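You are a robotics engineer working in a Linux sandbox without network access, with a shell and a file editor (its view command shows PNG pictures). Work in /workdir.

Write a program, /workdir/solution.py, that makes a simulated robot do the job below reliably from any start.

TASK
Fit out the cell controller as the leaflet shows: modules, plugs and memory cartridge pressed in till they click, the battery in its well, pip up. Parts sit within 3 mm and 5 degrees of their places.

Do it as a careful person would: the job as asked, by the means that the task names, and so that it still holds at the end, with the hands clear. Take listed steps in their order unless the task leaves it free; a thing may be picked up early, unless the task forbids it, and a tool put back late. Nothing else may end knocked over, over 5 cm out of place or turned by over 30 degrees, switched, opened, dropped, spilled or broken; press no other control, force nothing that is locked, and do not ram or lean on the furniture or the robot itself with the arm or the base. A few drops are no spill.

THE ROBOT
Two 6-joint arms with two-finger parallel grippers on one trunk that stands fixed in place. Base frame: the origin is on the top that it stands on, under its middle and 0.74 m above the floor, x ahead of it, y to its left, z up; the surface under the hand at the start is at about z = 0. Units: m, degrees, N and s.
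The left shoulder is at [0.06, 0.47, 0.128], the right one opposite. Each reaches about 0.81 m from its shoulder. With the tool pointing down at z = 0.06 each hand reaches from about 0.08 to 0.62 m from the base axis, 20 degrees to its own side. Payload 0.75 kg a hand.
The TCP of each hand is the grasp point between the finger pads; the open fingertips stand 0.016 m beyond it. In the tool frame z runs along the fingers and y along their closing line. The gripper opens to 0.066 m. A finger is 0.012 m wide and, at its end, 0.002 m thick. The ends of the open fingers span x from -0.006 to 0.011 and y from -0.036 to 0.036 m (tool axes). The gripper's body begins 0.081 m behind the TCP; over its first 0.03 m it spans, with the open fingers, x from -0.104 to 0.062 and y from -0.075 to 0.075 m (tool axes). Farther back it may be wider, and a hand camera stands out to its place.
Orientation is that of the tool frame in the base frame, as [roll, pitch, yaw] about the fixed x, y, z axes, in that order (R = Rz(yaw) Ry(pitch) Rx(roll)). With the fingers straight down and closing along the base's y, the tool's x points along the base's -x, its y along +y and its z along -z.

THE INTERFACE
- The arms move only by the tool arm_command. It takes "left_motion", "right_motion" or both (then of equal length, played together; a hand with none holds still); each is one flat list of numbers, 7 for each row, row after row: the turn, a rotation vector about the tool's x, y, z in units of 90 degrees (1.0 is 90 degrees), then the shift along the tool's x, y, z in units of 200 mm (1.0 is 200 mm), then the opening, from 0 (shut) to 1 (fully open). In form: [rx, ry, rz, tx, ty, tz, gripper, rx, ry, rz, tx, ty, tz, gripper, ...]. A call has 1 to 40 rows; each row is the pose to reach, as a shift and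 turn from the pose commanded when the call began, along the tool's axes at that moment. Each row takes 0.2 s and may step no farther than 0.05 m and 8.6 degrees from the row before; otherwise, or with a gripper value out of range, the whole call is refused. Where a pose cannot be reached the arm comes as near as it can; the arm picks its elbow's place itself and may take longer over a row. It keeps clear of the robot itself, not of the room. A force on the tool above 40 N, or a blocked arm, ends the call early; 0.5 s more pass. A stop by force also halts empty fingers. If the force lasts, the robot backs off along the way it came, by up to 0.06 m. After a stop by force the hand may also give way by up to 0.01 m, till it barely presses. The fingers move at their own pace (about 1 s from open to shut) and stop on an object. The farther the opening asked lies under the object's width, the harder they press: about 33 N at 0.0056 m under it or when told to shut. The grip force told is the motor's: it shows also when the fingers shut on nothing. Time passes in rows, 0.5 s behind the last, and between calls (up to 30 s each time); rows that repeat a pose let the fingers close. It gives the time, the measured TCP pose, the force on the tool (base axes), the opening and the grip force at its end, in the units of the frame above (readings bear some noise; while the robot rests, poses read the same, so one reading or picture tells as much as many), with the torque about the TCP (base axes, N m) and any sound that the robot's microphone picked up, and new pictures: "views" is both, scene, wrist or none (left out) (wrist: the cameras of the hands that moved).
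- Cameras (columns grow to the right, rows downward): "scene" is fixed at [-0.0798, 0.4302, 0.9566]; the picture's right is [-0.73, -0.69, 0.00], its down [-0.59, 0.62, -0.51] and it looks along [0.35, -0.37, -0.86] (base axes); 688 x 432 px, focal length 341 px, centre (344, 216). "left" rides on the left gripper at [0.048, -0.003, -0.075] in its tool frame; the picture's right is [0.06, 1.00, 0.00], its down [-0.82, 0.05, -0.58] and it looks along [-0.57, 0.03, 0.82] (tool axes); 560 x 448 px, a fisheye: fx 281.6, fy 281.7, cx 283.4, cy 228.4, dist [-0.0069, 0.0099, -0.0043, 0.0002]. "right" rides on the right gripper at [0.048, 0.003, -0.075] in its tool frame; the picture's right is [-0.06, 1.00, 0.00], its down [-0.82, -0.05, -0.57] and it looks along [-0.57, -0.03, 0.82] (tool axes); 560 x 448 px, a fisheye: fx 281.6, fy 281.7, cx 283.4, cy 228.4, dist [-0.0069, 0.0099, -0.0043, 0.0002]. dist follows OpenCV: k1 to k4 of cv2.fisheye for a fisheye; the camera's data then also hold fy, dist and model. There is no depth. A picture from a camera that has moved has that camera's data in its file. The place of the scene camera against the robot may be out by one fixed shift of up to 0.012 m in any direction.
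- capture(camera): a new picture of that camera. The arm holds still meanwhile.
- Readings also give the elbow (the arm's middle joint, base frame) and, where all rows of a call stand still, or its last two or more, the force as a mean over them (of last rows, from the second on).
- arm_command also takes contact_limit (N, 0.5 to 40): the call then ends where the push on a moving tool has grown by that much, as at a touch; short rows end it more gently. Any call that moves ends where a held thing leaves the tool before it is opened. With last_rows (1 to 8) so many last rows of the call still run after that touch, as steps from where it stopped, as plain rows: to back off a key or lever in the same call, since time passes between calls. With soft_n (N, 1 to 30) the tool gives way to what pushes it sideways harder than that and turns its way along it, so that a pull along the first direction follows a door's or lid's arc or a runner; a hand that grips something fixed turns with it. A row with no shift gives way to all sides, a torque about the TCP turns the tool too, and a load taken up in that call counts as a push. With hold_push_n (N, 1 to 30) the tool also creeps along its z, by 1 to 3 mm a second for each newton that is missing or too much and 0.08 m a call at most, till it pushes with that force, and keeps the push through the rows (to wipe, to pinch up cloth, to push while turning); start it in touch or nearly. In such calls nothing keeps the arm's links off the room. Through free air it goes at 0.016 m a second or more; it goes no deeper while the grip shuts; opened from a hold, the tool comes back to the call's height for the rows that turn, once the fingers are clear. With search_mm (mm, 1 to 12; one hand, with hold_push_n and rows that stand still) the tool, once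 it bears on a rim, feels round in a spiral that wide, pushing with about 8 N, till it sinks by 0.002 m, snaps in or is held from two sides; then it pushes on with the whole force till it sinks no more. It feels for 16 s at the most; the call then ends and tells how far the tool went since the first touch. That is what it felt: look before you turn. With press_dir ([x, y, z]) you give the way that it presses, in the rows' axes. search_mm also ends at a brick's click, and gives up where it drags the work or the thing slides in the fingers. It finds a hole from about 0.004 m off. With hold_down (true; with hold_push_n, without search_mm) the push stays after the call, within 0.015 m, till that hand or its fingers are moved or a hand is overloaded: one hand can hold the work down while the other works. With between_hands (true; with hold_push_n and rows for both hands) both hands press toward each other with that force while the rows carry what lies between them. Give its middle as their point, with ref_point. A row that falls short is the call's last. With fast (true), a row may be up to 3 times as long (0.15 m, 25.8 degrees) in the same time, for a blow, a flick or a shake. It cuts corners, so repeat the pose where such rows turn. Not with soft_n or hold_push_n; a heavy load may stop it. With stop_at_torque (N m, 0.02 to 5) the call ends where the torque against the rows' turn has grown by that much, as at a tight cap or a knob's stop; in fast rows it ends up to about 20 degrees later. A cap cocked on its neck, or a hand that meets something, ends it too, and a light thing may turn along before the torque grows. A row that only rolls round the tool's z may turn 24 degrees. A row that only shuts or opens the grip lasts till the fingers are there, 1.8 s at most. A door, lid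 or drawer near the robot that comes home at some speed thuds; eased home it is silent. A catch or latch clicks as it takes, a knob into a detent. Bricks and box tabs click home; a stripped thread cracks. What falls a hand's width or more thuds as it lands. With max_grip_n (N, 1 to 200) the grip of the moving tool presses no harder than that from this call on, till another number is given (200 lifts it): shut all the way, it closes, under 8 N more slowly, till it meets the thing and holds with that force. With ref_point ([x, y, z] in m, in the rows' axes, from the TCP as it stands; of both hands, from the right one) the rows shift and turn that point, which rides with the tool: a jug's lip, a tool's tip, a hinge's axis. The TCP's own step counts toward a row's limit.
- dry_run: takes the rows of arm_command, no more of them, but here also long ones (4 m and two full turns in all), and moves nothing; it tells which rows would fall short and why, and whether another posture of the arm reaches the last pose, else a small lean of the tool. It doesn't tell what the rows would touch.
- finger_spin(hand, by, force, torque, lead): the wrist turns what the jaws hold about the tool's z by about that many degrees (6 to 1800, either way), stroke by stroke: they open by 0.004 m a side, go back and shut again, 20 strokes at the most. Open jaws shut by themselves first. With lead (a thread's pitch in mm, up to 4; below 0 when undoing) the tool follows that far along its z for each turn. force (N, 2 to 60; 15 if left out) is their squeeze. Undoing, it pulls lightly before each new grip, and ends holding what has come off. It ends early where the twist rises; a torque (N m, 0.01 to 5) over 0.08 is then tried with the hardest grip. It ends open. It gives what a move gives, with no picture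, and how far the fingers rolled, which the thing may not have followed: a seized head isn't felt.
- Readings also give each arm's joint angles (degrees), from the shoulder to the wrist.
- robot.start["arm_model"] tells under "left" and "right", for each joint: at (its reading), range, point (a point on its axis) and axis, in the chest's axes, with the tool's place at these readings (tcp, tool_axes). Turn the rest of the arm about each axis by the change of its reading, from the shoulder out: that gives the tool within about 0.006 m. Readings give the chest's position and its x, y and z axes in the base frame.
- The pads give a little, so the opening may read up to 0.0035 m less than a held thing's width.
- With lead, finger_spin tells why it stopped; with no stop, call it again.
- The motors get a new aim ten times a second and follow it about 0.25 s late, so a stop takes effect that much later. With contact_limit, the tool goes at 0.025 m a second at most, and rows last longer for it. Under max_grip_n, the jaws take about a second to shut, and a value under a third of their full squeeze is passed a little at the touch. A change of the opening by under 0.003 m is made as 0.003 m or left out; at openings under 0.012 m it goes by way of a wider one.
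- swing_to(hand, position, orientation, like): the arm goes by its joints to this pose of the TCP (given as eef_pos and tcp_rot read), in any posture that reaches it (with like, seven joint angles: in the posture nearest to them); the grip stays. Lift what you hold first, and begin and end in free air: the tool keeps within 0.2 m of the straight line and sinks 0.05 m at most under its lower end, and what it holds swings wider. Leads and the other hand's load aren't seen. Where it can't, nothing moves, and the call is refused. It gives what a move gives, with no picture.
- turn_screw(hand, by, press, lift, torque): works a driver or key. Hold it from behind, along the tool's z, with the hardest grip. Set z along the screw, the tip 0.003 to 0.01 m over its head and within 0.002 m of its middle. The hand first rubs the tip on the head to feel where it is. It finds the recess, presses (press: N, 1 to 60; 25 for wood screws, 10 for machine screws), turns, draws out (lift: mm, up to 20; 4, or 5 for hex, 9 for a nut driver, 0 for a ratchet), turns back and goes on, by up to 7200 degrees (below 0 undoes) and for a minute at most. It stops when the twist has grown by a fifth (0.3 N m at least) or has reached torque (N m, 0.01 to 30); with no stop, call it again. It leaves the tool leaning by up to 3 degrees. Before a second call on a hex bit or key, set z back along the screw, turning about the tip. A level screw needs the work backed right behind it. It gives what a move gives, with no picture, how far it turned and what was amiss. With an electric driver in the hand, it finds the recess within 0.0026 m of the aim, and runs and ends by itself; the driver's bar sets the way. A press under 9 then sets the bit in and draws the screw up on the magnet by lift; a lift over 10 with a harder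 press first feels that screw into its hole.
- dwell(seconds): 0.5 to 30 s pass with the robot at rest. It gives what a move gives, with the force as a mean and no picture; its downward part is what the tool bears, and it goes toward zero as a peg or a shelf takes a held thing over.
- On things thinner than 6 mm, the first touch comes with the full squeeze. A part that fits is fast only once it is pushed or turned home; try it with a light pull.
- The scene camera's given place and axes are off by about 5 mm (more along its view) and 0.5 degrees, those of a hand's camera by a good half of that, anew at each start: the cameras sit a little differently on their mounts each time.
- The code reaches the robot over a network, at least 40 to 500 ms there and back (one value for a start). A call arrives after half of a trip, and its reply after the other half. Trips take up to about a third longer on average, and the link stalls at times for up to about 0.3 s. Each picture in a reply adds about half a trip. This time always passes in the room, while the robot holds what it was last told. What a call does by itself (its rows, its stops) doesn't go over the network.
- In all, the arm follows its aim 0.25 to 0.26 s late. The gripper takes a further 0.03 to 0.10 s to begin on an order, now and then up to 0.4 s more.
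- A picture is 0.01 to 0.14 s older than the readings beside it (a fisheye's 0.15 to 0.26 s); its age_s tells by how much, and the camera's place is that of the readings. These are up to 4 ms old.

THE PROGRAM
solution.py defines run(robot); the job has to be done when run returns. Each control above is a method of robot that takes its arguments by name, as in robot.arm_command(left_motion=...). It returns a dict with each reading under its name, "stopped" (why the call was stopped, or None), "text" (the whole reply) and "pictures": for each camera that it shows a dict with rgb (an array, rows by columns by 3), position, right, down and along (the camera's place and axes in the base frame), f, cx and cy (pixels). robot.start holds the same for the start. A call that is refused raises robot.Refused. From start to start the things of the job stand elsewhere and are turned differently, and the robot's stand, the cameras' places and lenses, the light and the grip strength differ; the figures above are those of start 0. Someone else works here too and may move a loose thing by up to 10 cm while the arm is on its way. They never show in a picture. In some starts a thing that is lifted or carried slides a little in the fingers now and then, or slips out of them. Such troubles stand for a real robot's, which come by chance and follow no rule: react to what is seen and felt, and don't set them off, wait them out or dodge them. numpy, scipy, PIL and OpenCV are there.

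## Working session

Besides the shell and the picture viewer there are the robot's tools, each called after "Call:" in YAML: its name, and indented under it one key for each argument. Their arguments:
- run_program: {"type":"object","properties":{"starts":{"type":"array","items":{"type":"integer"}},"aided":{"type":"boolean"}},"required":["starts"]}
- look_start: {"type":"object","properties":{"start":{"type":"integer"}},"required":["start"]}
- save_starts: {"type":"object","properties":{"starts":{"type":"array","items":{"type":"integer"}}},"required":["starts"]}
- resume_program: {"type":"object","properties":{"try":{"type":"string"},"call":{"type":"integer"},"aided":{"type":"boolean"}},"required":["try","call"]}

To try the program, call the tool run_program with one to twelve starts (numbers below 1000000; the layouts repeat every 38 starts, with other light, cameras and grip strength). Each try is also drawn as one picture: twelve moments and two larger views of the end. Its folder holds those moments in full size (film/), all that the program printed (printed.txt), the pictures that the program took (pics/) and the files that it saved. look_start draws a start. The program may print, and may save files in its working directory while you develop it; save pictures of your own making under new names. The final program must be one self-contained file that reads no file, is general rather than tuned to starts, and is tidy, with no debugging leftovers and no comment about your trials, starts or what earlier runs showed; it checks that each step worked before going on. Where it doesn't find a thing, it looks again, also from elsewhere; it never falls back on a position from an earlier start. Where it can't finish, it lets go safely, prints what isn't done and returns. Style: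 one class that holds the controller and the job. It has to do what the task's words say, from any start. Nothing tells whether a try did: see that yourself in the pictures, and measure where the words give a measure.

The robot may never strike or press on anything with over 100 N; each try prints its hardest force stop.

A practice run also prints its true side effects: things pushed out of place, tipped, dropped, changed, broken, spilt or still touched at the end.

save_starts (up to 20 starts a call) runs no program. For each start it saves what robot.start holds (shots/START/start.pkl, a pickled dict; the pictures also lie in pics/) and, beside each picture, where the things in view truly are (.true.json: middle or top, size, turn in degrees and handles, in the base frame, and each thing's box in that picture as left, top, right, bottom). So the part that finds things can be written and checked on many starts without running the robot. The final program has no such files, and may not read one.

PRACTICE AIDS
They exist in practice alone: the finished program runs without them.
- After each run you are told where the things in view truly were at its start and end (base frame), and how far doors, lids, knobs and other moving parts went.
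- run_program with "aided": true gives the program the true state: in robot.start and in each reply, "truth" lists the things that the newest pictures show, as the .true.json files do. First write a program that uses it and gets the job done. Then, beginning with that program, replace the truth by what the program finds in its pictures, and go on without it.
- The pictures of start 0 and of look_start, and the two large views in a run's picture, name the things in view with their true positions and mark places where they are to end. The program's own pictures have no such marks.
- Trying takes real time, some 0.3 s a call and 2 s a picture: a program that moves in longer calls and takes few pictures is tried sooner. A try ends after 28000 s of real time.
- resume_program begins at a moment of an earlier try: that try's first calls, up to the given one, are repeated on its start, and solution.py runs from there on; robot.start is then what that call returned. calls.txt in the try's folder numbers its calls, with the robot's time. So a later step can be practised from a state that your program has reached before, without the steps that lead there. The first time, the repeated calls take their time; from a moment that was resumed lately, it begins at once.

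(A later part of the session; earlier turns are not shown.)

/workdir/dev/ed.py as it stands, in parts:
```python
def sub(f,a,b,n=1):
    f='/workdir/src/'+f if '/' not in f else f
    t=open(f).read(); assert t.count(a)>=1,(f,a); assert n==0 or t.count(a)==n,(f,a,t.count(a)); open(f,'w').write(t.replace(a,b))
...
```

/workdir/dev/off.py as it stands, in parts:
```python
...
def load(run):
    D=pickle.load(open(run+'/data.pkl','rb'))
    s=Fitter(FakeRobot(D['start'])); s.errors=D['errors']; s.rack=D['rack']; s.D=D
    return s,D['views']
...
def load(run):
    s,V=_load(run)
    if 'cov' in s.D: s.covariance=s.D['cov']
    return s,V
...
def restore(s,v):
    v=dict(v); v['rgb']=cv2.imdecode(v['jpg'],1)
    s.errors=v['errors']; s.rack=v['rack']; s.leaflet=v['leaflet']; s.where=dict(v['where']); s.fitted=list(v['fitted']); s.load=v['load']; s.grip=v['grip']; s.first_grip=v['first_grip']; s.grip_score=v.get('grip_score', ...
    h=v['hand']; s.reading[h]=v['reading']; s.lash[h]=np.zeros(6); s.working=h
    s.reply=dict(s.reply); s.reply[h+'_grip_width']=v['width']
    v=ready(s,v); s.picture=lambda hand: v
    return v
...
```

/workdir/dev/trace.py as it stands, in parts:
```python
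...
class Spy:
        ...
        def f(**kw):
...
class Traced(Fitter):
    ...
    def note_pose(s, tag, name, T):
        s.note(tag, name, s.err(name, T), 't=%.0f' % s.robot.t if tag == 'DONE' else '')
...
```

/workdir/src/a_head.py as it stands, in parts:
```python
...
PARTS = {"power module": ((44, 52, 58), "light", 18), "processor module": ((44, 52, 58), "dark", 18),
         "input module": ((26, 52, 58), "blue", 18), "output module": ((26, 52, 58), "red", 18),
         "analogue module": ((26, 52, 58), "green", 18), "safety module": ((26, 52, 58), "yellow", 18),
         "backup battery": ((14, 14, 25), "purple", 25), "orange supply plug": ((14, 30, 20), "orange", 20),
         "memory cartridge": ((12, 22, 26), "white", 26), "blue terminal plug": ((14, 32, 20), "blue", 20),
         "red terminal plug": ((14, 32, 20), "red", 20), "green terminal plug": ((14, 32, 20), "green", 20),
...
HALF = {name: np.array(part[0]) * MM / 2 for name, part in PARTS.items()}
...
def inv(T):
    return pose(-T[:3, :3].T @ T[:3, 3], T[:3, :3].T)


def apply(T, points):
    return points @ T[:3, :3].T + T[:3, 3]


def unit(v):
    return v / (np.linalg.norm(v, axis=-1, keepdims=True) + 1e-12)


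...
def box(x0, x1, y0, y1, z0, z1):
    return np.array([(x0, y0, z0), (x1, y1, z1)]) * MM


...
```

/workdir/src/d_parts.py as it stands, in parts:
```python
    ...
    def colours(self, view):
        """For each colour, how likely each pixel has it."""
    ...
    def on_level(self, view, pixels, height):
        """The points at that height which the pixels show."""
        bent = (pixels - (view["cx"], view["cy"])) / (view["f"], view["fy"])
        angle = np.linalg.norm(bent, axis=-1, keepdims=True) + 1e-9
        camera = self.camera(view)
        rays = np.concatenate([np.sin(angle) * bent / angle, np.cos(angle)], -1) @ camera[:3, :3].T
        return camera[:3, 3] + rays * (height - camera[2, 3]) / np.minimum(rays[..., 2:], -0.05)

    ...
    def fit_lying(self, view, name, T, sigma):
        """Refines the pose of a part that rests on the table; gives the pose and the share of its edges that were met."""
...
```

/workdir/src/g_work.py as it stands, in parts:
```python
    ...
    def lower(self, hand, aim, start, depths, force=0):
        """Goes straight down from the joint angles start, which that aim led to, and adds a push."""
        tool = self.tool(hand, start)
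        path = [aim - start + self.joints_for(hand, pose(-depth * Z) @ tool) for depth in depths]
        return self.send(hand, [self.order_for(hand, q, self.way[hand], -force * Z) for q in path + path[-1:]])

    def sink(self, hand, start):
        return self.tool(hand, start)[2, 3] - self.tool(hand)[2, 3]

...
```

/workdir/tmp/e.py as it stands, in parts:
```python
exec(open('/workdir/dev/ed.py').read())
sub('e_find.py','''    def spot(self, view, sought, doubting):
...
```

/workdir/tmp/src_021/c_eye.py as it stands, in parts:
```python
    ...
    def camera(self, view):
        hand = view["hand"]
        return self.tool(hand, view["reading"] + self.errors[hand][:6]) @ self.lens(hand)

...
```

```bash
cd /workdir && cat src/g_work.py; cat dev/trace.py; cat dev/off.py; cat dev/sm.sh; cat dev/mkres.py
```

```text
    # ---------------------------------------------------------------- taking and setting down

    def sight_part(self, view, name):
        """Corrects the place of a part that the hand hovers over."""
        before = self.where[name]
        self.review(view)
        if self.missing():
            raise Trouble("something has been moved")
        score, T = self.match(view, name, [before], 0.012)[0]
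        T, edges = self.fit_lying(view, name, T, 2.5)
        self.note_pose("hover %.2f %.2f" % (score, edges), name, T)  #D
        if edges < (0.3 if "battery" in name else 0.45) or score + edges < 0.75:
            self.inspected.discard(name)
            raise Trouble("it does not lie as it did")
        self.where[name] = T
        if "module" in name and T[2, 2] > 0.9:
            self.note("lettering %.2f" % self.lettering(view, T))  #D
            if name in self.last_seen and self.lettering(view, T) < -0.5:
                self.face_about(name)
                raise Trouble("it faces the other way")

    def pick(self, hand, name, tool):
        """Takes a part, after a last look at it from above the grip."""
        grip = inv(tool) @ self.where[name]
        width, span = self.gap(name, grip), self.span(name, grip)
        self.widen(hand, span)
        self.travel(hand, self.hover(name, self.where[name], tool), views="wrist")
        for _ in range(3):
            self.sight_part(self.picture(hand), name)
            tool = self.where[name] @ inv(grip)
            above = self.hover(name, self.where[name], tool)
            if np.linalg.norm(to_twist(inv(self.tool(hand)) @ above) / TWIST_UNIT) < 4:
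                break
            self.require(self.slide(hand, above, views="wrist"))
        lower = pose(-0.008 * Z) @ above
        self.follow(hand, self.line(hand, self.tool(hand), lower, 3) + self.line(hand, lower, tool)[1:], 0.35)
        self.note("down", to_twist(inv(tool) @ self.tool(hand)) / TWIST_UNIT)  #D
        there = np.linalg.norm((self.tool(hand) - tool)[:3, 3]) < 0.004
        if there:
            self.set_fingers(hand, 0, views="wrist")
            self.note("shut", self.reply[hand + "_grip_width"], width)  #D
        if not there or abs(self.reply[hand + "_grip_width"] - width + 0.001) > 0.0035:
            self.set_fingers(hand, span)
            self.slide(hand, above)
            self.inspected.discard(name)
            raise Trouble("the grip has missed")
        self.load, self.origin = name, self.where.pop(name)
        self.first_grip = self.grip = self.squared(name, inv(self.tool(hand)) @ self.origin)
        self.grip_score, self.first_grip = self.fit_held(self.picture(hand), self.grip, [1.5, 0.6, 0.5, 0.4, 0.5, 0.4])
        self.note("closed %.2f" % self.grip_score, (self.first_grip - self.grip)[:3, 3] / MM)  #D
        self.require(self.slide(hand, pose(0.04 * Z) @ tool, views="wrist"))
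        self.check_grip(hand)

    def holding(self, hand):
        return self.reply[hand + "_grip_width"] > self.gap(self.load, self.grip) - 0.006

    def pinch(self, hand):
        """The frame between the fingertips whose z points down, in the tool's frame."""
        return pose(0.012 * Z, swing(Z, unit(-self.tool(hand)[2, :3] * (1, 0, 1))))

    def fit_held(self, view, grip, sigmas):
        """Fits the held part to the picture, with sigmas along the axes of the pinch; gives the score and the grip."""
        lens, whole = self.lens(view["hand"]), dict(view, open=self.unhidden(view, False))
        seen, _, score = self.fit(whole, inv(lens) @ grip, lambda eye: self.part_edges(self.load, eye), [],
                                  spread(sigmas, inv(grip) @ self.pinch(view["hand"])), 30)
        return score, lens @ seen

    def measure_grip(self, hand):
        """Checks that the part is still held, and sees how it sits in the fingers; gives the picture."""
        view = self.picture(hand)
        if not self.holding(hand):
            raise Trouble("it has slipped out")
        score, self.grip = self.fit_held(view, self.first_grip, [0.5, 0.3, 0.6, 0.2, 0.6, 0.2])
        gain = 0  #D
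        if score < self.grip_score - 0.08:
            pinch = self.pinch(hand)
            slides = [pinch @ pose(shift * Z, turn(Y, angle)) @ inv(pinch) @ self.first_grip
                      for shift in np.arange(-0.005, 0.006 + HALF[self.load][2], 0.005) for angle in (-24, -12, 0, 12, 24)]
            fits = [self.fit_held(view, grip, [0.7, 0.3, 2, 0.3, 4, 0.3]) for grip in slides]
            fits = [(edges - 0.35 * np.linalg.norm(to_twist(inv(self.first_grip) @ grip)[3:]), grip) for edges, grip in fits]
            fits = [(score + 0.15, self.grip)] + sorted(fits, key=lambda f: -f[0])[:5]
            merits = [edges + 0.5 * self.match(view, self.load, [self.tool(hand) @ grip], 0)[0][0] for edges, grip in fits]
            self.grip = fits[np.argmax(merits)][1]
            gain = max(merits[1:]) - merits[0]  #D
        self.note_grip(hand, score, gain)  #D
        return view

    def has_slid(self):
        twist = to_twist(inv(self.first_grip) @ self.grip) / TWIST_UNIT
        return np.linalg.norm(twist[:3]) > 3 or np.linalg.norm(twist[3:]) > 5

    def check_grip(self, hand):
        """Checks that the part sits in the fingers as it was taken; gives the picture."""
        view = self.measure_grip(hand)
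        if self.has_slid():
            raise Trouble("it has slid in the fingers")
        return view

    def hang(self, tool):
        """How far below the table a part that has slid would reach, with the hand there."""
        return max(-apply(tool @ self.grip, CORNERS * HALF[self.load])[:, 2].min(), 0) * self.has_slid()

    def set_down(self, hand, goal, wary=True):
        """Stands the held part on the table; by feel, if it hangs lower than it was taken."""
        name, tool = self.load, pose(-0.0015 * Z) @ goal @ inv(self.first_grip)
        self.travel(hand, pose(max(0.035, self.hang(tool) + 0.015) * Z) @ tool, views="wrist")
        self.measure_grip(hand)
        for rise in [*np.arange(self.hang(tool), 0.002, -0.003), 0]:
            self.slide(hand, pose(rise * Z) @ tool, 0.25)
            lag = self.tool(hand)[2, 3] - tool[2, 3] - rise
            self.note("set", rise / MM, to_twist(inv(tool) @ self.tool(hand)) / TWIST_UNIT, "lag %.1f" % (lag / MM))  #D
            if lag > 0.004:
                self.relax(hand)
                break
        if not self.holding(hand):
            raise Trouble("it has slipped out")
        if wary and lag > 0.009:
            raise Trouble("something is in the way")
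        if self.has_slid() or lag > 0.004:
            self.inspected.discard(name)
        place = (self.tool(hand) @ self.grip)[:3, 3] * (1, 1, 0) + goal[2, 3] * Z
        self.release(hand, pose(place, goal[:3, :3]), 0.014)
        self.require(self.slide(hand, self.hover(name, goal, tool)))

    def release(self, hand, T, play):
        self.set_fingers(hand, self.gap(self.load, self.grip) + play)
        self.where[self.load], self.load = T, None

    def recover(self):
        """Leaves the working hand empty: a part that it still holds goes back where it came from."""
        hand = self.working
        self.take(self.robot.dwell(seconds=1))
        if self.load and self.holding(hand):
            if self.tool(hand)[2, 3] < 0.12:
                self.slide(hand, pose(0.03 * Z) @ self.tool(hand))
            self.inspected.discard(self.load)
            self.set_down(hand, self.origin, False)
        elif self.load:
            self.tumbled.add(self.load)
            self.lose(self.load, self.tool(hand)[:3, 3])
            self.load = None
            self.slide(hand, pose(0.04 * Z) @ self.tool(hand))

    # ---------------------------------------------------------------- fitting

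    def fit_assembly(self, view, start, sigmas, names, rack=True):
        """Fits the named parts in their seats, with or without the rack, to the picture; gives what fit gives."""
        rack_edges, boxes = self.rack_model()
        solids = [(pose(), boxes)] + [(self.seat_of(name), np.array([(-HALF[name], HALF[name])]))
                                      for name in {*self.fitted, *names} if "battery" not in name]
        if self.load:
            solids.append((inv(self.lens(view["hand"]) @ start) @ self.grip, np.array([(-HALF[self.load] - MM, HALF[self.load] + MM)])))

        def edges(eye):
            own = [moved_edges(self.seat_of(name), self.part_edges(name, apply(inv(self.seat_of(name)), eye))) for name in names]
            return np.vstack(own + [rack_edges] * rack)

        return self.fit(view, start, edges, solids, spread(sigmas, pose(apply(inv(start), 0.1 * Z))))

    def sight_seat(self, view, name):
        """The rack's pose as this picture shows it at the seat of that part."""
        camera = self.camera(view)
        seen, _, score = self.fit_assembly(view, inv(camera) @ self.rack, [1.5, 1.5, 1.2, 0.4, 0.4, 0.4], self.fitted)
        self.note("seat %.2f" % score, to_twist(inv(self.rack @ self.seat_of(name)) @ camera @ seen @ self.seat_of(name)) / TWIST_UNIT)  #D
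        if "module" not in name:
            seen = self.fit_assembly(view, seen, [0.6, 0.6, 0.2, 0.1, 0.1, 0.5], [SEATS[name][0] + " module"], False)[0]
        return camera @ seen

    def line_up(self, hand, goal, offset):
        """Brings the held part to that offset from its goal by sight; gives the aim that took it there, and the goal as seen."""
        name, aim = self.load, None
        for count in range(8):
            seen = self.sight_seat(self.check_grip(hand), name) @ inv(self.rack) @ goal
            above = pose(offset) @ seen @ inv(self.grip)
            miss = apply(self.tool(hand) @ self.grip, -HALF[name] * Z) - apply(above @ self.grip, -HALF[name] * Z)
            self.note("miss", miss / MM, self.joints_for(hand, above) - self.joints(hand))  #D
            if aim is None or np.linalg.norm(miss) > 0.004:
                aim = self.joints_for(hand, above)
                way = np.where(self.joints_for(hand, pose(-0.01 * Z) @ above) > aim, 1.0, -1.0)
                over = pose(max(miss[2], 0.004) * Z) @ above
                path = self.line(hand, self.tool(hand), over, 3) + self.line(hand, over, pose(0.003 * Z) @ above)[1:]
                self.require(self.follow(hand, path, 0.4))
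            elif np.hypot(*miss[:2]) < (0.6 if "module" in name else 0.25) * MM + 0.07 * MM * count:
                break
            else:
                mended = self.joints_for(hand, pose(miss * (-1, -1, 0)) @ self.tool(hand))
                aim = aim + (mended - self.joints(hand)) / (0.75 + 0.25 * count)
            self.settle(hand, aim, way, views="wrist")
        return aim, seen

    def lower(self, hand, aim, start, depths, force=0):
        """Goes straight down from the joint angles start, which that aim led to, and adds a push."""
        tool = self.tool(hand, start)
        path = [aim - start + self.joints_for(hand, pose(-depth * Z) @ tool) for depth in depths]
        return self.send(hand, [self.order_for(hand, q, self.way[hand], -force * Z) for q in path + path[-1:]])

    def sink(self, hand, start):
        return self.tool(hand, start)[2, 3] - self.tool(hand)[2, 3]

    def push_home(self, hand, aim, start, depth):
        """Pushes harder and harder till the part snaps in or the hand has gone too deep, then eases off."""
        for force in range(6, 55, 4):
            last = self.snapped
            if not self.lower(hand, aim, start, [depth], force) or last or self.sink(hand, start) > depth + 0.002:
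                break
            self.note("push", force, "%.1f" % ((depth - self.sink(hand, start)) / MM), self.reply[hand + "_force"], self.snapped)  #D
        self.relax(hand)

    def ease_in(self, hand, aim, start, rim, depth):
        """Lowers a loose part step by step till it bears on something; tells whether that is the floor of its well."""
        for step in np.arange(rim, depth + 0.003, 0.002):
            self.lower(hand, aim, start, [step - 0.001, step] if step > rim else np.linspace(0, rim, 5))
            self.note("ease %.1f %.1f" % ((step - rim) / MM, (self.sink(hand, start) - rim) / MM), self.reply[hand + "_force"])  #D
            if step - self.sink(hand, start) > 0.0025:
                break
        return self.sink(hand, start) > rim + 0.0045

    def plug_in(self, hand, aim, start, rim, depth, bold):
        """Pushes a part home if it has entered its seat, or else if bold; tells whether it may be let go."""
        self.lower(hand, aim, start, np.linspace(0, rim + 0.006, 10))
        self.note("sunk %.1f" % ((self.sink(hand, start) - rim) / MM), self.reply[hand + "_force"])  #D
        if self.sink(hand, start) > rim and hand not in self.adrift:
            self.lower(hand, aim, start, [depth], 3)
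        left = depth - self.sink(hand, start)
        self.note("push", 3, "%.1f" % (left / MM), self.reply[hand + "_force"], self.snapped)  #D
        if hand in self.adrift or left > (depth - rim + 0.001 if bold else 0.0072):
            return False
        self.push_home(hand, aim, start, depth)
        return self.snapped or (left < 0.0072 and depth - self.sink(hand, start) < left - 0.002)

    def insert(self, hand, goal):
        """Puts the held part into its seat and lets go; where it meets the rim, it tries again close by."""
        name, axes = self.load, (goal @ inv(self.grip))[:3, :3]
        entry = (RACK_TOP if "module" in name else MODULE_TOP) * MM + HALF[name][2] - goal[2, 3]
        self.travel(hand, pose((0.066 if "module" in name else entry + 0.025) * Z) @ goal @ inv(self.grip), views="wrist")
        for count, (x, y) in enumerate(((0, 0), (0.8, 0), (-0.8, 0), (0, 0.7), (0, -0.7), (1.6, 0), (-1.6, 0))):
            aim, seen = self.line_up(hand, goal, axes @ (x, y, 0) * MM + (entry + 0.005) * Z)
            start, depth = self.joints(hand), (self.tool(hand) @ self.grip - seen)[2, 3]
            self.snapped = False
            if "battery" in name:
                inside = self.ease_in(hand, aim, start, depth - entry, depth)
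            else:
                inside = self.plug_in(hand, aim, start, depth - entry, depth, count > 2)
            if inside:
                self.release(hand, goal, 0.007)
                self.require(self.slide(hand, pose(0.04 * Z) @ self.tool(hand), views="wrist"))
                return
            self.require(self.slide(hand, pose(0.003 * Z) @ self.tool(hand, start), 0.3, views="wrist"))
        self.recover()
        self.face_about(name)
        raise Trouble("it does not go in")

    def face_about(self, name):
        """Takes a part that was lost from sight once to face the other way."""
        if name in self.last_seen and name in self.where:
            self.where[name] = self.where[name] @ HALF_TURN

    def press(self, hand, name):
        """Presses a part that stands in its seat home with the shut fingertips."""
        self.set_fingers(hand, 0, views="wrist")
        spot = HALF[name] * Z + 0.018 * Y * ("module" in name)
        axes = levelled(self.tool(hand)[:3, :3])
        tool = pose(apply(self.sight_seat(self.picture(hand), name) @ self.seat_of(name), spot) - axes @ (0.002, 0, 0.0165), axes)
        self.require(self.slide(hand, pose(0.02 * Z) @ tool))
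        self.require(self.slide(hand, pose(0.012 * Z) @ tool, 0.2))
        start = self.joints(hand)
        depth = self.tool(hand)[2, 3] - tool[2, 3]
        self.lower(hand, start, start, np.linspace(0, depth, 7))
        self.push_home(hand, start, start, depth)
        self.require(self.slide(hand, pose(0.03 * Z) @ tool, views="wrist"))

    def sits(self, view, name):
        """Whether the picture shows the part in its seat."""
        start = inv(self.camera(view)) @ self.sight_seat(view, name)
        seen, _, edges = self.fit_assembly(view, start, [1, 1, 1.5, 0.3, 0.3, 1], [name], False)
        miss = (seen @ self.seat_of(name) - start @ self.seat_of(name))[:3, 3]
        score = self.match(view, name, [self.camera(view) @ start @ self.seat_of(name)], 0.001)[0][0]
        self.note("sits %.2f" % edges, inv(start)[:3, :3] @ miss / MM, "match %.2f" % score)  #D
        return edges > 0.5 and np.linalg.norm(miss) < 0.0022 and (score > 0.25 or "battery" not in name)

    def seen_seated(self, hand, name):
        """Whether the part is seen in its seat, from here or else from elsewhere."""
        target = (self.rack @ self.seat_of(name))[:3, 3]
        views = (self.look_from(hand, self.viewpoints(hand, target, (0.14, 0.18), (10, 40))) if count else self.picture(hand)
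                 for count in range(4))
        return any(self.sits(view, name) for view in views if view)

    # ---------------------------------------------------------------- the job

    def install(self, name):
        """Brings one part into its seat, by way of as many grips as it takes."""
        troubles = 0
        for _ in range(30):
            try:
                if self.load:
                    self.recover()
                if self.missing():
                    self.survey()
                if name not in self.inspected:
                    self.inspect(name)
                    continue
                hand, tool, goal, fitting = self.plan(name)
                self.note("PLAN", name, hand, "tilt %.0f" % np.degrees(np.arcsin(tool[2, 0])), self.where[name][:2, 3], goal[:3, 3], round(goal[2, 2]), fitting)  #D
                self.pick(hand, name, tool)
                if not fitting:
                    self.set_down(hand, goal)
                    continue
                self.insert(hand, goal)
                if not self.snapped and "battery" not in name:
                    self.press(hand, name)
                self.sits(self.picture(hand), name)  #D
                if self.snapped or self.seen_seated(hand, name):
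                    self.fitted.append(name)
                    self.note_pose("DONE", name, goal)  #D
                    return
                self.where[name] = pose(0.005 * Z) @ goal
                self.face_about(name)
                if "battery" in name:
                    self.tumbled.add(name)
                    self.lose(name, goal[:3, 3])
                raise Trouble("it has not gone home")
            except Trouble as trouble:
                self.note("TROUBLE", name, trouble)  #D
                troubles += 5 if "not found" in str(trouble) else 1
                if troubles > 9:
                    raise
                if troubles % 3 == 0:
                    for other in set(self.where) - set(self.fitted):
                        self.lose(other, self.where[other][:3, 3])
        raise Trouble("it cannot be brought to its seat")

    def finish(self):
        """Lets go safely and takes the hands clear."""
        for _ in range(3):
            try:
                self.recover()
                self.park()
                return
            except (Trouble, self.robot.Refused):
                continue

    def work(self):
        try:
            self.find_workplace()
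            for hand in sorted(HANDS, key=lambda h: h != self.working):
                self.calibrate_arm(hand)
            for name in PARTS:
                self.install(name)
        except (Trouble, self.robot.Refused) as trouble:
            print(f"Stopped, since {trouble}.")
        self.finish()
        left = [name for name in PARTS if name not in self.fitted]
        print("Not fitted: " + ", ".join(left) if left else "All parts are fitted.")


def run(robot):
    Fitter(robot).work()


import pickle, time, sys, traceback, re
np.set_printoptions(precision=2, suppress=True, linewidth=200)
LOG = open('log.txt', 'w')
class Spy:
    def __init__(s, robot):
        s.r = robot; s.start = robot.start; s.Refused = robot.Refused; s.log = []; s.n = 0; s.t = 0
        s.TR = {t['name']: t for t in robot.start.get('truth') or []}; s.fresh = set()
    def __getattr__(s, name):
        def f(**kw):
            s.n += 1
            r = getattr(s.r, name)(**kw)
            s.log.append((name, kw, {k: v for k, v in r.items() if k != 'pictures'}))
            s.t = r.get('t', s.t)
            if r.get('pictures'):
                s.TR.update({t['name']: t for t in r.get('truth') or []}); s.fresh = {t['name'] for t in r.get('truth') or []}
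            x = [l for l in r['text'].split('\n') if not re.match(r'(t:|left_|right_|chest|left joints|right joints|truth)', l)]
            if name != 'dry_run' and (r.get('stopped') or any('heard' in l or 'reach' in l for l in x)):
                print(s.n, '   !!', name, ' | '.join(x)[:260], file=LOG, flush=True)
            return r
        return f
class Traced(Fitter):
    views = []
    def note(s, *a):
        print(s.robot.n, *[round(float(x), 4) if isinstance(x, (float, np.floating)) else np.array2string(x, precision=3 if abs(x).max() < 1 and len(x) < 4 else 2) if isinstance(x, np.ndarray) else x for x in a], file=LOG, flush=True)
    def err(s, name, T):
        t = s.robot.TR.get(name)
        if t is None or T is None: return ''
        return 'err %s%s tilt %.0f/%s' % (np.round((T[:3, 3] - t['centre']) / MM, 1), '' if name in s.robot.fresh else '?', np.degrees(np.arccos(np.clip(T[2, 2], -1, 1))), t['tilt'])
    def note_pose(s, tag, name, T):
        s.note(tag, name, s.err(name, T), 't=%.0f' % s.robot.t if tag == 'DONE' else '')
    def note_grip(s, hand, score, merit):
        s.note('grip %.2f %.2f%s' % (score, merit, ' SLID' if s.has_slid() else ''), np.round(s.grip[:3, 3] / MM, 1), s.err(s.load, s.tool(hand) @ s.grip))
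    def note_true(s, hand):
        pass
    def picture(s, hand):
        v = Fitter.picture(s, hand)
        s.views.append(dict({k: x for k, x in v.items() if k not in ('smooth', 'open', 'rgb')}, jpg=cv2.imencode('.png', v['rgb'])[1] if KEEP else None, tag=sys._getframe(1).f_code.co_name, n=s.robot.n, truth=dict(s.robot.TR), load=s.load, grip=s.grip, first_grip=s.first_grip, grip_score=s.grip_score, origin=s.origin, inspected=set(s.inspected), where=dict(s.where), fitted=list(s.fitted), errors={h: e.copy() for h, e in s.errors.items()}, rack=s.rack, leaflet=s.leaflet, table=dict(s.table_colour), tumbled=set(s.tumbled)))
        return v
    def dump(s):
        pickle.dump(dict(views=s.views, errors=s.errors, rack=s.rack, mount=s.mount, log=s.robot.log, TR=s.robot.TR, start=s.robot.start, cov=s.covariance), open('data.pkl', 'wb'))
KEEP = True
def run(robot):
    s = Traced(Spy(robot))
    try:
        s.work()
    except Exception:
        s.note(traceback.format_exc()); print('exception')
    finally:
        s.note('END t=%.0f cpu=%.0f' % (s.robot.t, time.process_time())); s.dump()
import sys, pickle, time, glob, json
SRC=sorted(glob.glob('/workdir/src/*.py'))
exec(''.join(open(f).read() for f in SRC))
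np.set_printoptions(precision=3, suppress=True, linewidth=200)
class FakeRobot:
    def __init__(s,start): s.start=start
def load(run):
    D=pickle.load(open(run+'/data.pkl','rb'))
    s=Fitter(FakeRobot(D['start'])); s.errors=D['errors']; s.rack=D['rack']; s.D=D
    return s,D['views']
def save(name,rgb): cv2.imwrite(name,np.ascontiguousarray(np.clip(rgb,0,255).astype(np.uint8)[...,::-1]))
def grid(im,xs,ys,step,label=2):
    im=np.ascontiguousarray(np.clip(im,0,255).astype(np.uint8))
    for k in range(int(np.ceil(min(xs)/step)),int(max(xs)/step)+1):
        c=int(np.argmin(abs(xs-k*step))); im[::3,c]=(255,255,0) if k else (255,0,0)
        if k%label==0: cv2.putText(im,'%d'%round(k*step*1000),(c-8,10),0,.33,(255,255,255))
    for k in range(int(np.ceil(min(ys)/step)),int(max(ys)/step)+1):
        c=int(np.argmin(abs(ys-k*step))); im[c,::3]=(255,255,0) if k else (255,0,0)
        if k%label==0: cv2.putText(im,'%d'%round(k*step*1000),(0,c+3),0,.33,(255,255,255))
    return im
def ready(s,v):
    v=dict(v); v['smooth']=cv2.GaussianBlur(v['rgb'].astype(np.float32),(0,0),0.7); v['open']=s.unhidden(v); return v
_load=load
def load(run):
    s,V=_load(run)
    if 'cov' in s.D: s.covariance=s.D['cov']
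    return s,V
PAL={'table':(0,110,110),'grey':(170,170,170),'blue':(40,90,255),'red':(255,30,30),'green':(40,220,40),'yellow':(255,255,0),'purple':(190,60,255),'orange':(255,150,0)}
def classim(s,v):
    m=s.colours(v); return sum(m[k][...,None]*np.array(PAL[k]) for k in m if k in PAL)
def crop(s,v,n,T,size=150,rgb=None,edges=None):
    M=inv(s.camera(v))@T; c=s.project(v,M[:3,3]); r=1.15*np.linalg.norm(HALF[n])*v['f']/np.linalg.norm(M[:3,3])+3
    S=size/(2*r); A=np.array([[S,0,size/2-S*c[0]],[0,S,size/2-S*c[1]]])
    im=cv2.warpAffine(v['rgb'] if rgb is None else rgb,A,(size,size),flags=cv2.INTER_CUBIC)
    E=s.part_edges(n,inv(M)[:3,3]) if edges is None else edges
    for u,e in zip(s.project(v,apply(M,E[:,:3]))*S+A[:,2],E):
        cv2.circle(im,np.int32(u*16),10,(255,255,255) if e[2]>0 else (255,0,255),-1,cv2.LINE_AA,4)
    return np.ascontiguousarray(im[::-1,::-1])
def sheet(ims,cols,name='tmp/m.png'):
    ims=list(ims)+[ims[0]*0]*(-len(ims)%cols); save(name,np.vstack([np.hstack(ims[i:i+cols]) for i in range(0,len(ims),cols)]))
def restore(s,v):
    v=dict(v); v['rgb']=cv2.imdecode(v['jpg'],1)
    s.errors=v['errors']; s.rack=v['rack']; s.leaflet=v['leaflet']; s.where=dict(v['where']); s.fitted=list(v['fitted']); s.load=v['load']; s.grip=v['grip']; s.first_grip=v['first_grip']; s.grip_score=v.get('grip_score',0); s.table_colour=dict(v['table']); s.tumbled=set(v['tumbled'])
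    h=v['hand']; s.reading[h]=v['reading']; s.lash[h]=np.zeros(6); s.working=h
    s.reply=dict(s.reply); s.reply[h+'_grip_width']=v['width']
    v=ready(s,v); s.picture=lambda hand: v
    return v
def at(V,n): return [v for v in V if v['n']<=n][-1]
Fitter.note=lambda s,*a: print(*a) if getattr(s,'loud',0) else None
Fitter.note_pose=lambda s,tag,n,T: s.note(tag,n,None if T is None else T[:3,3])
Fitter.note_grip=lambda s,h,a,b: setattr(s,'gs',(a,b))
#!/bin/bash
# short summary of runs with that prefix
cd /workdir/runs
for d in $1*; do echo "== $d: $(grep -c DONE $d/log.txt) done, $(grep -c PLAN $d/log.txt) grips, sunk $(grep -h ' sunk ' $d/log.txt | awk '{printf "%s ",$3}') $(tail -1 $d/log.txt)"; grep -h "TROUBLE\|SLID\|lost\|Error\|!!" $d/log.txt | grep -v "heard: snap" | cut -c1-${2:-130} | head -${3:-25}; done
# usage: mkres.py run call body.py -> traced solution that resumes with the logged state
import sys, pickle, base64, subprocess, zlib
D=pickle.load(open('runs/'+sys.argv[1]+'/data.pkl','rb')); n=int(sys.argv[2])
v=[v for v in D['views'] if v['n']<=n][-1]
start=dict(D['start']); start['pictures']={k:{a:(b if a!='rgb' else b[:,:,:1]*0) for a,b in p.items()} for k,p in start['pictures'].items()}
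S=dict(start=start,cov=D['cov'],v={k:x for k,x in v.items() if k!='jpg'})
open('tmp/res.py','w').write('''
import base64, zlib
STATE = pickle.loads(zlib.decompress(base64.b64decode(%r)))
def resumed(robot):
    spy = Spy(robot); now = robot.start; spy.start = STATE['start']; v = STATE['v']; spy.n = %d; spy.TR = dict(v['truth'])
    s = Traced(spy); s.take(now); s.covariance = STATE['cov']
    s.errors, s.rack, s.leaflet, s.where, s.fitted, s.load, s.grip, s.first_grip, s.table_colour, s.tumbled, s.working = [v[k] for k in 'errors rack leaflet where fitted load grip first_grip table tumbled hand'.split()]
    s.opening = {h: 0.0 if s.load and h == s.working else min(1.0, now[h + '_grip_width'] / 0.066) for h in HANDS}
    s.origin = s.load and s.resting(s.load, apply(s.rack, np.array([0, -0.1, 0])), 'upright', 0)
    return s
def run(robot):
    s = resumed(robot)
    try: body(s)
    except Exception: s.note(traceback.format_exc()); print('exception')
    finally: s.note('END t=%%.0f cpu=%%.0f' %% (s.robot.t, time.process_time())); s.dump()
'''%(base64.b64encode(zlib.compress(pickle.dumps(S))),n))
subprocess.run(['dev/build.sh','tmp/res.py',sys.argv[3]])
```

```bash
cd /workdir && cp -r src tmp/src_025 && python3 - <<'EOF'
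exec(open('/workdir/dev/ed.py').read())
import inspect
sub('g_work.py' if False else 'src/g_work.py', '''        T, edges = self.fit_lying(view, name, T, 2.5)
        self.note_pose("hover''', '''        T, edges = max((self.fit_lying(view, name, start, 2.5) for start in (before, T)), key=lambda f: f[1])
        self.note_pose("hover''') if False else None
EOF
cat dev/ed.py; ls runs | tail -30; python3 - <<'EOF'
import pickle,glob
D=pickle.load(open(sorted(glob.glob('/workdir/runs/025*134*'))[0]+'/data.pkl','rb'))
for k in ('power module','blue terminal plug','backup battery'): print(D['TR'][k])
print([k for k in D['TR']])
EOF
grep -h "slipped out" runs/02[345]*/log.txt
```

```text
def sub(f,a,b,n=1):
    f='/workdir/src/'+f if '/' not in f else f
    t=open(f).read(); assert t.count(a)>=1,(f,a); assert n==0 or t.count(a)==n,(f,a,t.count(a)); open(f,'w').write(t.replace(a,b))
def between(f,a,b,new):
    f='/workdir/src/'+f if '/' not in f else f
    t=open(f).read(); assert t.count(a)==1,(f,a); i=t.index(a); j=t.index(b,i+1) if b else len(t); open(f,'w').write(t[:i]+new+t[j:])
022_start46
022_start60
023_start39
023_start43
023_start46
023_start60
024_start76
024_start78
024_start79
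024_start80
024_start82
024_start83
024_start85
024_start86
024_start87
024_start88
024_start89
024_start90
025_start129
025_start130
025_start131
025_start132
025_start133
025_start134
025_start135
025_start137
025_start138
025_start139
025_start140
025_start141
{'name': 'power module', 'centre': [0.295, 0.017, 0.041], 'size': [0.044, 0.052, 0.058], 'yaw': -90.0, 'tilt': 0, 'foot_top_z': [0.012, 0.07]}
{'name': 'blue terminal plug', 'centre': [0.289, -0.073, 0.072], 'size': [0.014, 0.032, 0.02], 'yaw': -90.0, 'tilt': 1, 'foot_top_z': [0.062, 0.083]}
{'name': 'backup battery', 'centre': [0.288, -0.042, 0.075], 'size': [0.014, 0.014, 0.025], 'yaw': -54.0, 'tilt': 0, 'foot_top_z': [0.062, 0.087]}
['backup battery', 'power module', 'processor module', 'input module', 'output module', 'analogue module', 'safety module', 'blue terminal plug', 'red terminal plug', 'green terminal plug', 'yellow terminal plug', 'orange supply plug', 'memory cartridge', 'leaflet']
```

```bash
cd /workdir && python3 - <<'EOF'
exec(open('/workdir/dev/ed.py').read())
sub('g_work.py', '''        T, edges = self.fit_lying(view, name, T, 2.5)
''', '''        T, edges = max((self.fit_lying(view, name, start, 2.5) for start in (before, T)), key=lambda f: f[1])
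''')
sub('g_work.py', '''            last = self.snapped
            if not self.lower(hand, aim, start, [depth], force) or last or self.sink(hand, start) > depth + 0.002:
                break
''', '''            snapped = self.snapped
            if snapped and force > 34:
                break
            if not self.lower(hand, aim, start, [depth], force) or snapped or self.sink(hand, start) > depth + 0.002:
                break
''')
EOF
grep -h " push " runs/025*/log.txt | grep True | awk '{print $3}' | sort -n | uniq -c; grep -B8 -h "force" runs/025*/log.txt | grep -B6 '!!' | grep -v "heard: snap" | head -20; grep -n "lost" runs/02[345]*/log.txt | head -40
```

```text
      7 18
     27 22
     43 26
     39 30
     20 34
      3 38
      1 42
470 push 18 4.6 [-0.8, 1.4, 15.5] False
471 push 22 3.7 [1.7, -2.7, 21.3] False
472 push 26 3.4 [0.4, -2.2, 24.1] False
473 push 30 2.4 [-4.8, 9.8, 23.1] False
474 push 34 0.5 [-6.9, 12.9, 25.0] False
475 push 38 0.4 [0.2, -0.3, 36.7] False
476 push 42 0.4 [-6.2, 11.3, 34.4] True
477    !! arm_command stops so far: 1, the hardest at 42 N | stopped in row 2 (left hand): the force on the tool passed its limit at 42 N (the readings are from after the stop); the commanded pose is now the measured one
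runs/023_start46/log.txt:105:130 lost blue terminal plug [0.328 0.062 0.007]
runs/024_start79/log.txt:82:96 lost processor module [ 0.144 -0.092  0.137]
runs/024_start79/log.txt:96:122 lost processor module [ 0.157 -0.083  0.022]
runs/024_start79/log.txt:112:148 lost processor module [ 0.138 -0.095  0.029]
runs/024_start79/log.txt:127:172 lost processor module [ 0.152 -0.094  0.022]
runs/024_start82/log.txt:499:479 lost red terminal plug [ 0.213 -0.232  0.007]
runs/024_start83/log.txt:46:69 lost power module [0.42  0.117 0.022]
runs/024_start86/log.txt:224:240 lost analogue module [ 0.221 -0.395  0.013]
runs/024_start87/log.txt:164:175 lost output module [ 0.412 -0.253  0.013]
runs/025_start130/log.txt:99:117 lost blue terminal plug [ 0.288 -0.207  0.007]
runs/025_start130/log.txt:100:117 lost red terminal plug [ 0.17  -0.393  0.007]
runs/025_start130/log.txt:101:117 lost analogue module [ 0.327 -0.107  0.013]
runs/025_start130/log.txt:102:117 lost orange supply plug [0.386 0.02  0.007]
runs/025_start130/log.txt:103:117 lost backup battery [0.087 0.057 0.013]
runs/025_start130/log.txt:104:117 lost output module [ 0.104 -0.18   0.013]
runs/025_start130/log.txt:105:117 lost memory cartridge [0.097 0.28  0.006]
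runs/025_start130/log.txt:106:117 lost safety module [ 0.358 -0.234  0.013]
runs/025_start130/log.txt:107:117 lost yellow terminal plug [ 0.15  -0.104  0.007]
runs/025_start130/log.txt:108:117 lost green terminal plug [ 0.247 -0.321  0.007]
runs/025_start130/log.txt:109:117 lost input module [0.403 0.197 0.013]
runs/025_start130/log.txt:110:117 lost processor module [0.275 0.175 0.029]
runs/025_start130/log.txt:236:235 lost output module [ 0.124 -0.189  0.094]
runs/025_start131/log.txt:275:277 lost backup battery [0.16  0.343 0.013]
runs/025_start134/log.txt:58:71 lost power module [0.297 0.017 0.084]
runs/025_start134/log.txt:96:151 lost yellow terminal plug [ 0.453 -0.452  0.007]
runs/025_start134/log.txt:97:151 lost input module [0.204 0.146 0.013]
runs/025_start134/log.txt:98:151 lost output module [ 0.554 -0.315  0.013]
runs/025_start134/log.txt:99:151 lost power module [ 0.426 -0.002  0.029]
runs/025_start134/log.txt:100:151 lost red terminal plug [ 0.211 -0.263  0.007]
runs/025_start134/log.txt:101:151 lost orange supply plug [0.221 0.275 0.007]
runs/025_start134/log.txt:102:151 lost blue terminal plug [ 0.163 -0.322  0.007]
runs/025_start134/log.txt:103:151 lost green terminal plug [ 0.175 -0.027  0.007]
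runs/025_start134/log.txt:104:151 lost memory cartridge [0.286 0.229 0.006]
runs/025_start134/log.txt:105:151 lost backup battery [0.199 0.064 0.013]
runs/025_start134/log.txt:106:151 lost analogue module [ 0.376 -0.361  0.013]
runs/025_start134/log.txt:149:214 lost power module [ 0.225 -0.026  0.022]
runs/025_start135/log.txt:465:446 lost blue terminal plug [ 0.348 -0.116  0.007]
runs/025_start137/log.txt:55:72 lost power module [0.158 0.216 0.071]
runs/025_start139/log.txt:42:60 lost power module [0.235 0.185 0.022]
runs/025_start140/log.txt:174:191 lost output module [ 0.441 -0.402  0.013]
```

```bash
cd /workdir && export OMP_NUM_THREADS=1 OPENBLAS_NUM_THREADS=1 && cat > dev/h1.py <<'EOF'
exec(open('/workdir/dev/off.py').read())
def cast(s,view,items):
    eye=s.camera(view)[:3,3]; h,w=view['open'].shape
    rays=unit(s.on_level(view,np.mgrid[:w:2,:h:2].T,0)-eye)
    depth=np.full(rays.shape[:2],9.); idx=np.full(rays.shape[:2],-1); face=idx.copy()
    for i,(T,b,t) in enumerate(items):
        sp=(b[:,None,None]-apply(inv(T),eye))/(rays@T[:3,:3]+1e-9)
        en,le=sp.min(0).max(-1),sp.max(0).min(-1)
        hit=(en<le)&(en>0)&(en<depth); depth[hit]=en[hit]; idx[hit]=i; face[hit]=(sp.min(0).argmax(-1)==2)[hit]
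    return depth,idx,face
ST={}; ims=[]
for run in sorted(glob.glob('runs/025*'))+sorted(glob.glob('runs/024*')):
    s,V=load(run)
    VV=[v for v in V if v['tag'] in('inspect','look_from') and len(v['fitted'])>=9]+[v for v in V if v['tag']=='look_from' and len(v['fitted'])==0 and len(v['where'])==13][:1]+[v for v in V if v['tag']=='install' and len(v['fitted']) in(2,12)]
    for v in VV:
        v=restore(s,v); m=s.colours(v)
        items=[(s.rack,box(-115.8,115.8,-41.5,33.4,0,22.3),'rack'),(s.rack,box(-139.5,139.5,-55.2,50.2,0,3),'plate')]
        for n,T in s.where.items():
            if 'module' in n:
                x,y,z=HALF[n]; items+=[(T,np.array([(-x,-y,-z),(x,y,z-.018)]),'body'),(T,np.array([(-x,-y,z-.018),(x,y,z)]),PARTS[n][1])]
            else: items.append((T,np.array([-HALF[n],HALF[n]]),PARTS[n][1]+'*'))
        d,idx,face=cast(s,v,items)
        for i,(T,b,t) in enumerate(items):
            for f in (0,1):
                k=cv2.erode(np.uint8((idx==i)&(face==f)&v['open'][::2,::2]&(d<.3)),np.ones((3,3)))>0
                if k.sum()>20: ST.setdefault((t,f),[]).append([np.median(v['tint'][::2,::2,2][k]),m['grey'][::2,::2][k].mean(),m['dim'][::2,::2][k].mean(),m[t.strip('*')][::2,::2][k].mean() if t.strip('*') in m else 0])
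for k in sorted(ST):
    a=np.array(ST[k]); print(k,len(a),'g',np.percentile(a[:,0],[5,25,50,75,95]).round(2),'grey/dim/own',a[:,1:].mean(0).round(2))
EOF
time python3 dev/h1.py
```

```text
('blue', 0) 48 g [-1.11 -0.57 -0.46 -0.43 -0.28] grey/dim/own [0.07 0.07 0.82]
('blue', 1) 62 g [-0.67 -0.56 -0.53 -0.48 -0.32] grey/dim/own [0.03 0.03 0.82]
('blue*', 0) 66 g [-0.89 -0.82 -0.59 -0.22 -0.15] grey/dim/own [0.   0.   0.73]
('blue*', 1) 47 g [-0.7  -0.59 -0.54 -0.4  -0.26] grey/dim/own [0.07 0.07 0.63]
('body', 0) 236 g [-0.87 -0.8  -0.72 -0.57 -0.26] grey/dim/own [0.96 0.97 0.  ]
('body', 1) 11 g [-0.81 -0.79 -0.7  -0.61 -0.43] grey/dim/own [0.8  0.92 0.  ]
('dark', 0) 42 g [-1.16 -1.1  -0.88 -0.77 -0.68] grey/dim/own [0.74 0.74 0.  ]
('dark', 1) 60 g [-0.99 -0.93 -0.89 -0.85 -0.61] grey/dim/own [0.88 0.89 0.  ]
('green', 0) 47 g [-0.95 -0.89 -0.77 -0.39 -0.06] grey/dim/own [0.   0.   0.58]
('green', 1) 50 g [-0.49 -0.43 -0.37 -0.19 -0.06] grey/dim/own [0.01 0.01 0.9 ]
('green*', 0) 83 g [-0.67 -0.57 -0.09 -0.01  0.04] grey/dim/own [0.   0.   0.97]
('green*', 1) 52 g [-0.58 -0.47 -0.44 -0.39 -0.12] grey/dim/own [0.02 0.06 0.75]
('light', 0) 53 g [-0.92 -0.82 -0.28 -0.05  0.18] grey/dim/own [0.95 0.95 0.  ]
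('light', 1) 66 g [-0.52 -0.29 -0.15  0.02  0.11] grey/dim/own [0.94 0.95 0.  ]
('orange*', 0) 17 g [-0.58 -0.5  -0.21 -0.15 -0.08] grey/dim/own [0.01 0.01 0.99]
('orange*', 1) 30 g [-0.57 -0.27 -0.24 -0.21 -0.09] grey/dim/own [0.05 0.05 0.93]
('plate', 1) 131 g [-0.24 -0.16 -0.08 -0.02  0.12] grey/dim/own [0.97 0.97 0.  ]
('purple*', 0) 44 g [-1.21 -1.15 -1.06 -0.98 -0.87] grey/dim/own [0.04 0.04 0.92]
('purple*', 1) 23 g [-0.61 -0.51 -0.48 -0.33 -0.06] grey/dim/own [0.87 0.87 0.12]
('rack', 0) 65 g [-0.76 -0.66 -0.61 -0.56 -0.47] grey/dim/own [0.99 0.99 0.  ]
('rack', 1) 109 g [-0.58 -0.4  -0.34 -0.28 -0.15] grey/dim/own [0.75 0.75 0.  ]
('red', 0) 23 g [-1.03 -0.96 -0.9  -0.81 -0.47] grey/dim/own [0.01 0.01 0.95]
('red', 1) 45 g [-0.96 -0.92 -0.88 -0.75 -0.53] grey/dim/own [0.06 0.06 0.93]
('red*', 0) 80 g [-1.19 -1.08 -0.74 -0.51 -0.36] grey/dim/own [0.   0.   0.99]
('red*', 1) 47 g [-1.03 -0.98 -0.92 -0.69 -0.52] grey/dim/own [0.15 0.15 0.84]
('white*', 0) 19 g [-0.63 -0.37 -0.23  0.19  0.27] grey/dim/own [0.97 0.97 0.  ]
('white*', 1) 24 g [-0.04  0.14  0.19  0.21  0.34] grey/dim/own [0.95 0.95 0.  ]
('yellow', 0) 72 g [-0.28 -0.18 -0.13 -0.08  0.17] grey/dim/own [0.   0.   0.99]
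('yellow', 1) 61 g [-0.31 -0.25 -0.19 -0.04  0.05] grey/dim/own [0.   0.   0.99]
('yellow*', 0) 77 g [-0.3  -0.17  0.05  0.12  0.16] grey/dim/own [0. 0. 1.]
('yellow*', 1) 44 g [-0.58 -0.4  -0.24 -0.19 -0.14] grey/dim/own [0.07 0.07 0.81]
real	0m32.766s
user	0m30.873s
sys	0m1.221s
```

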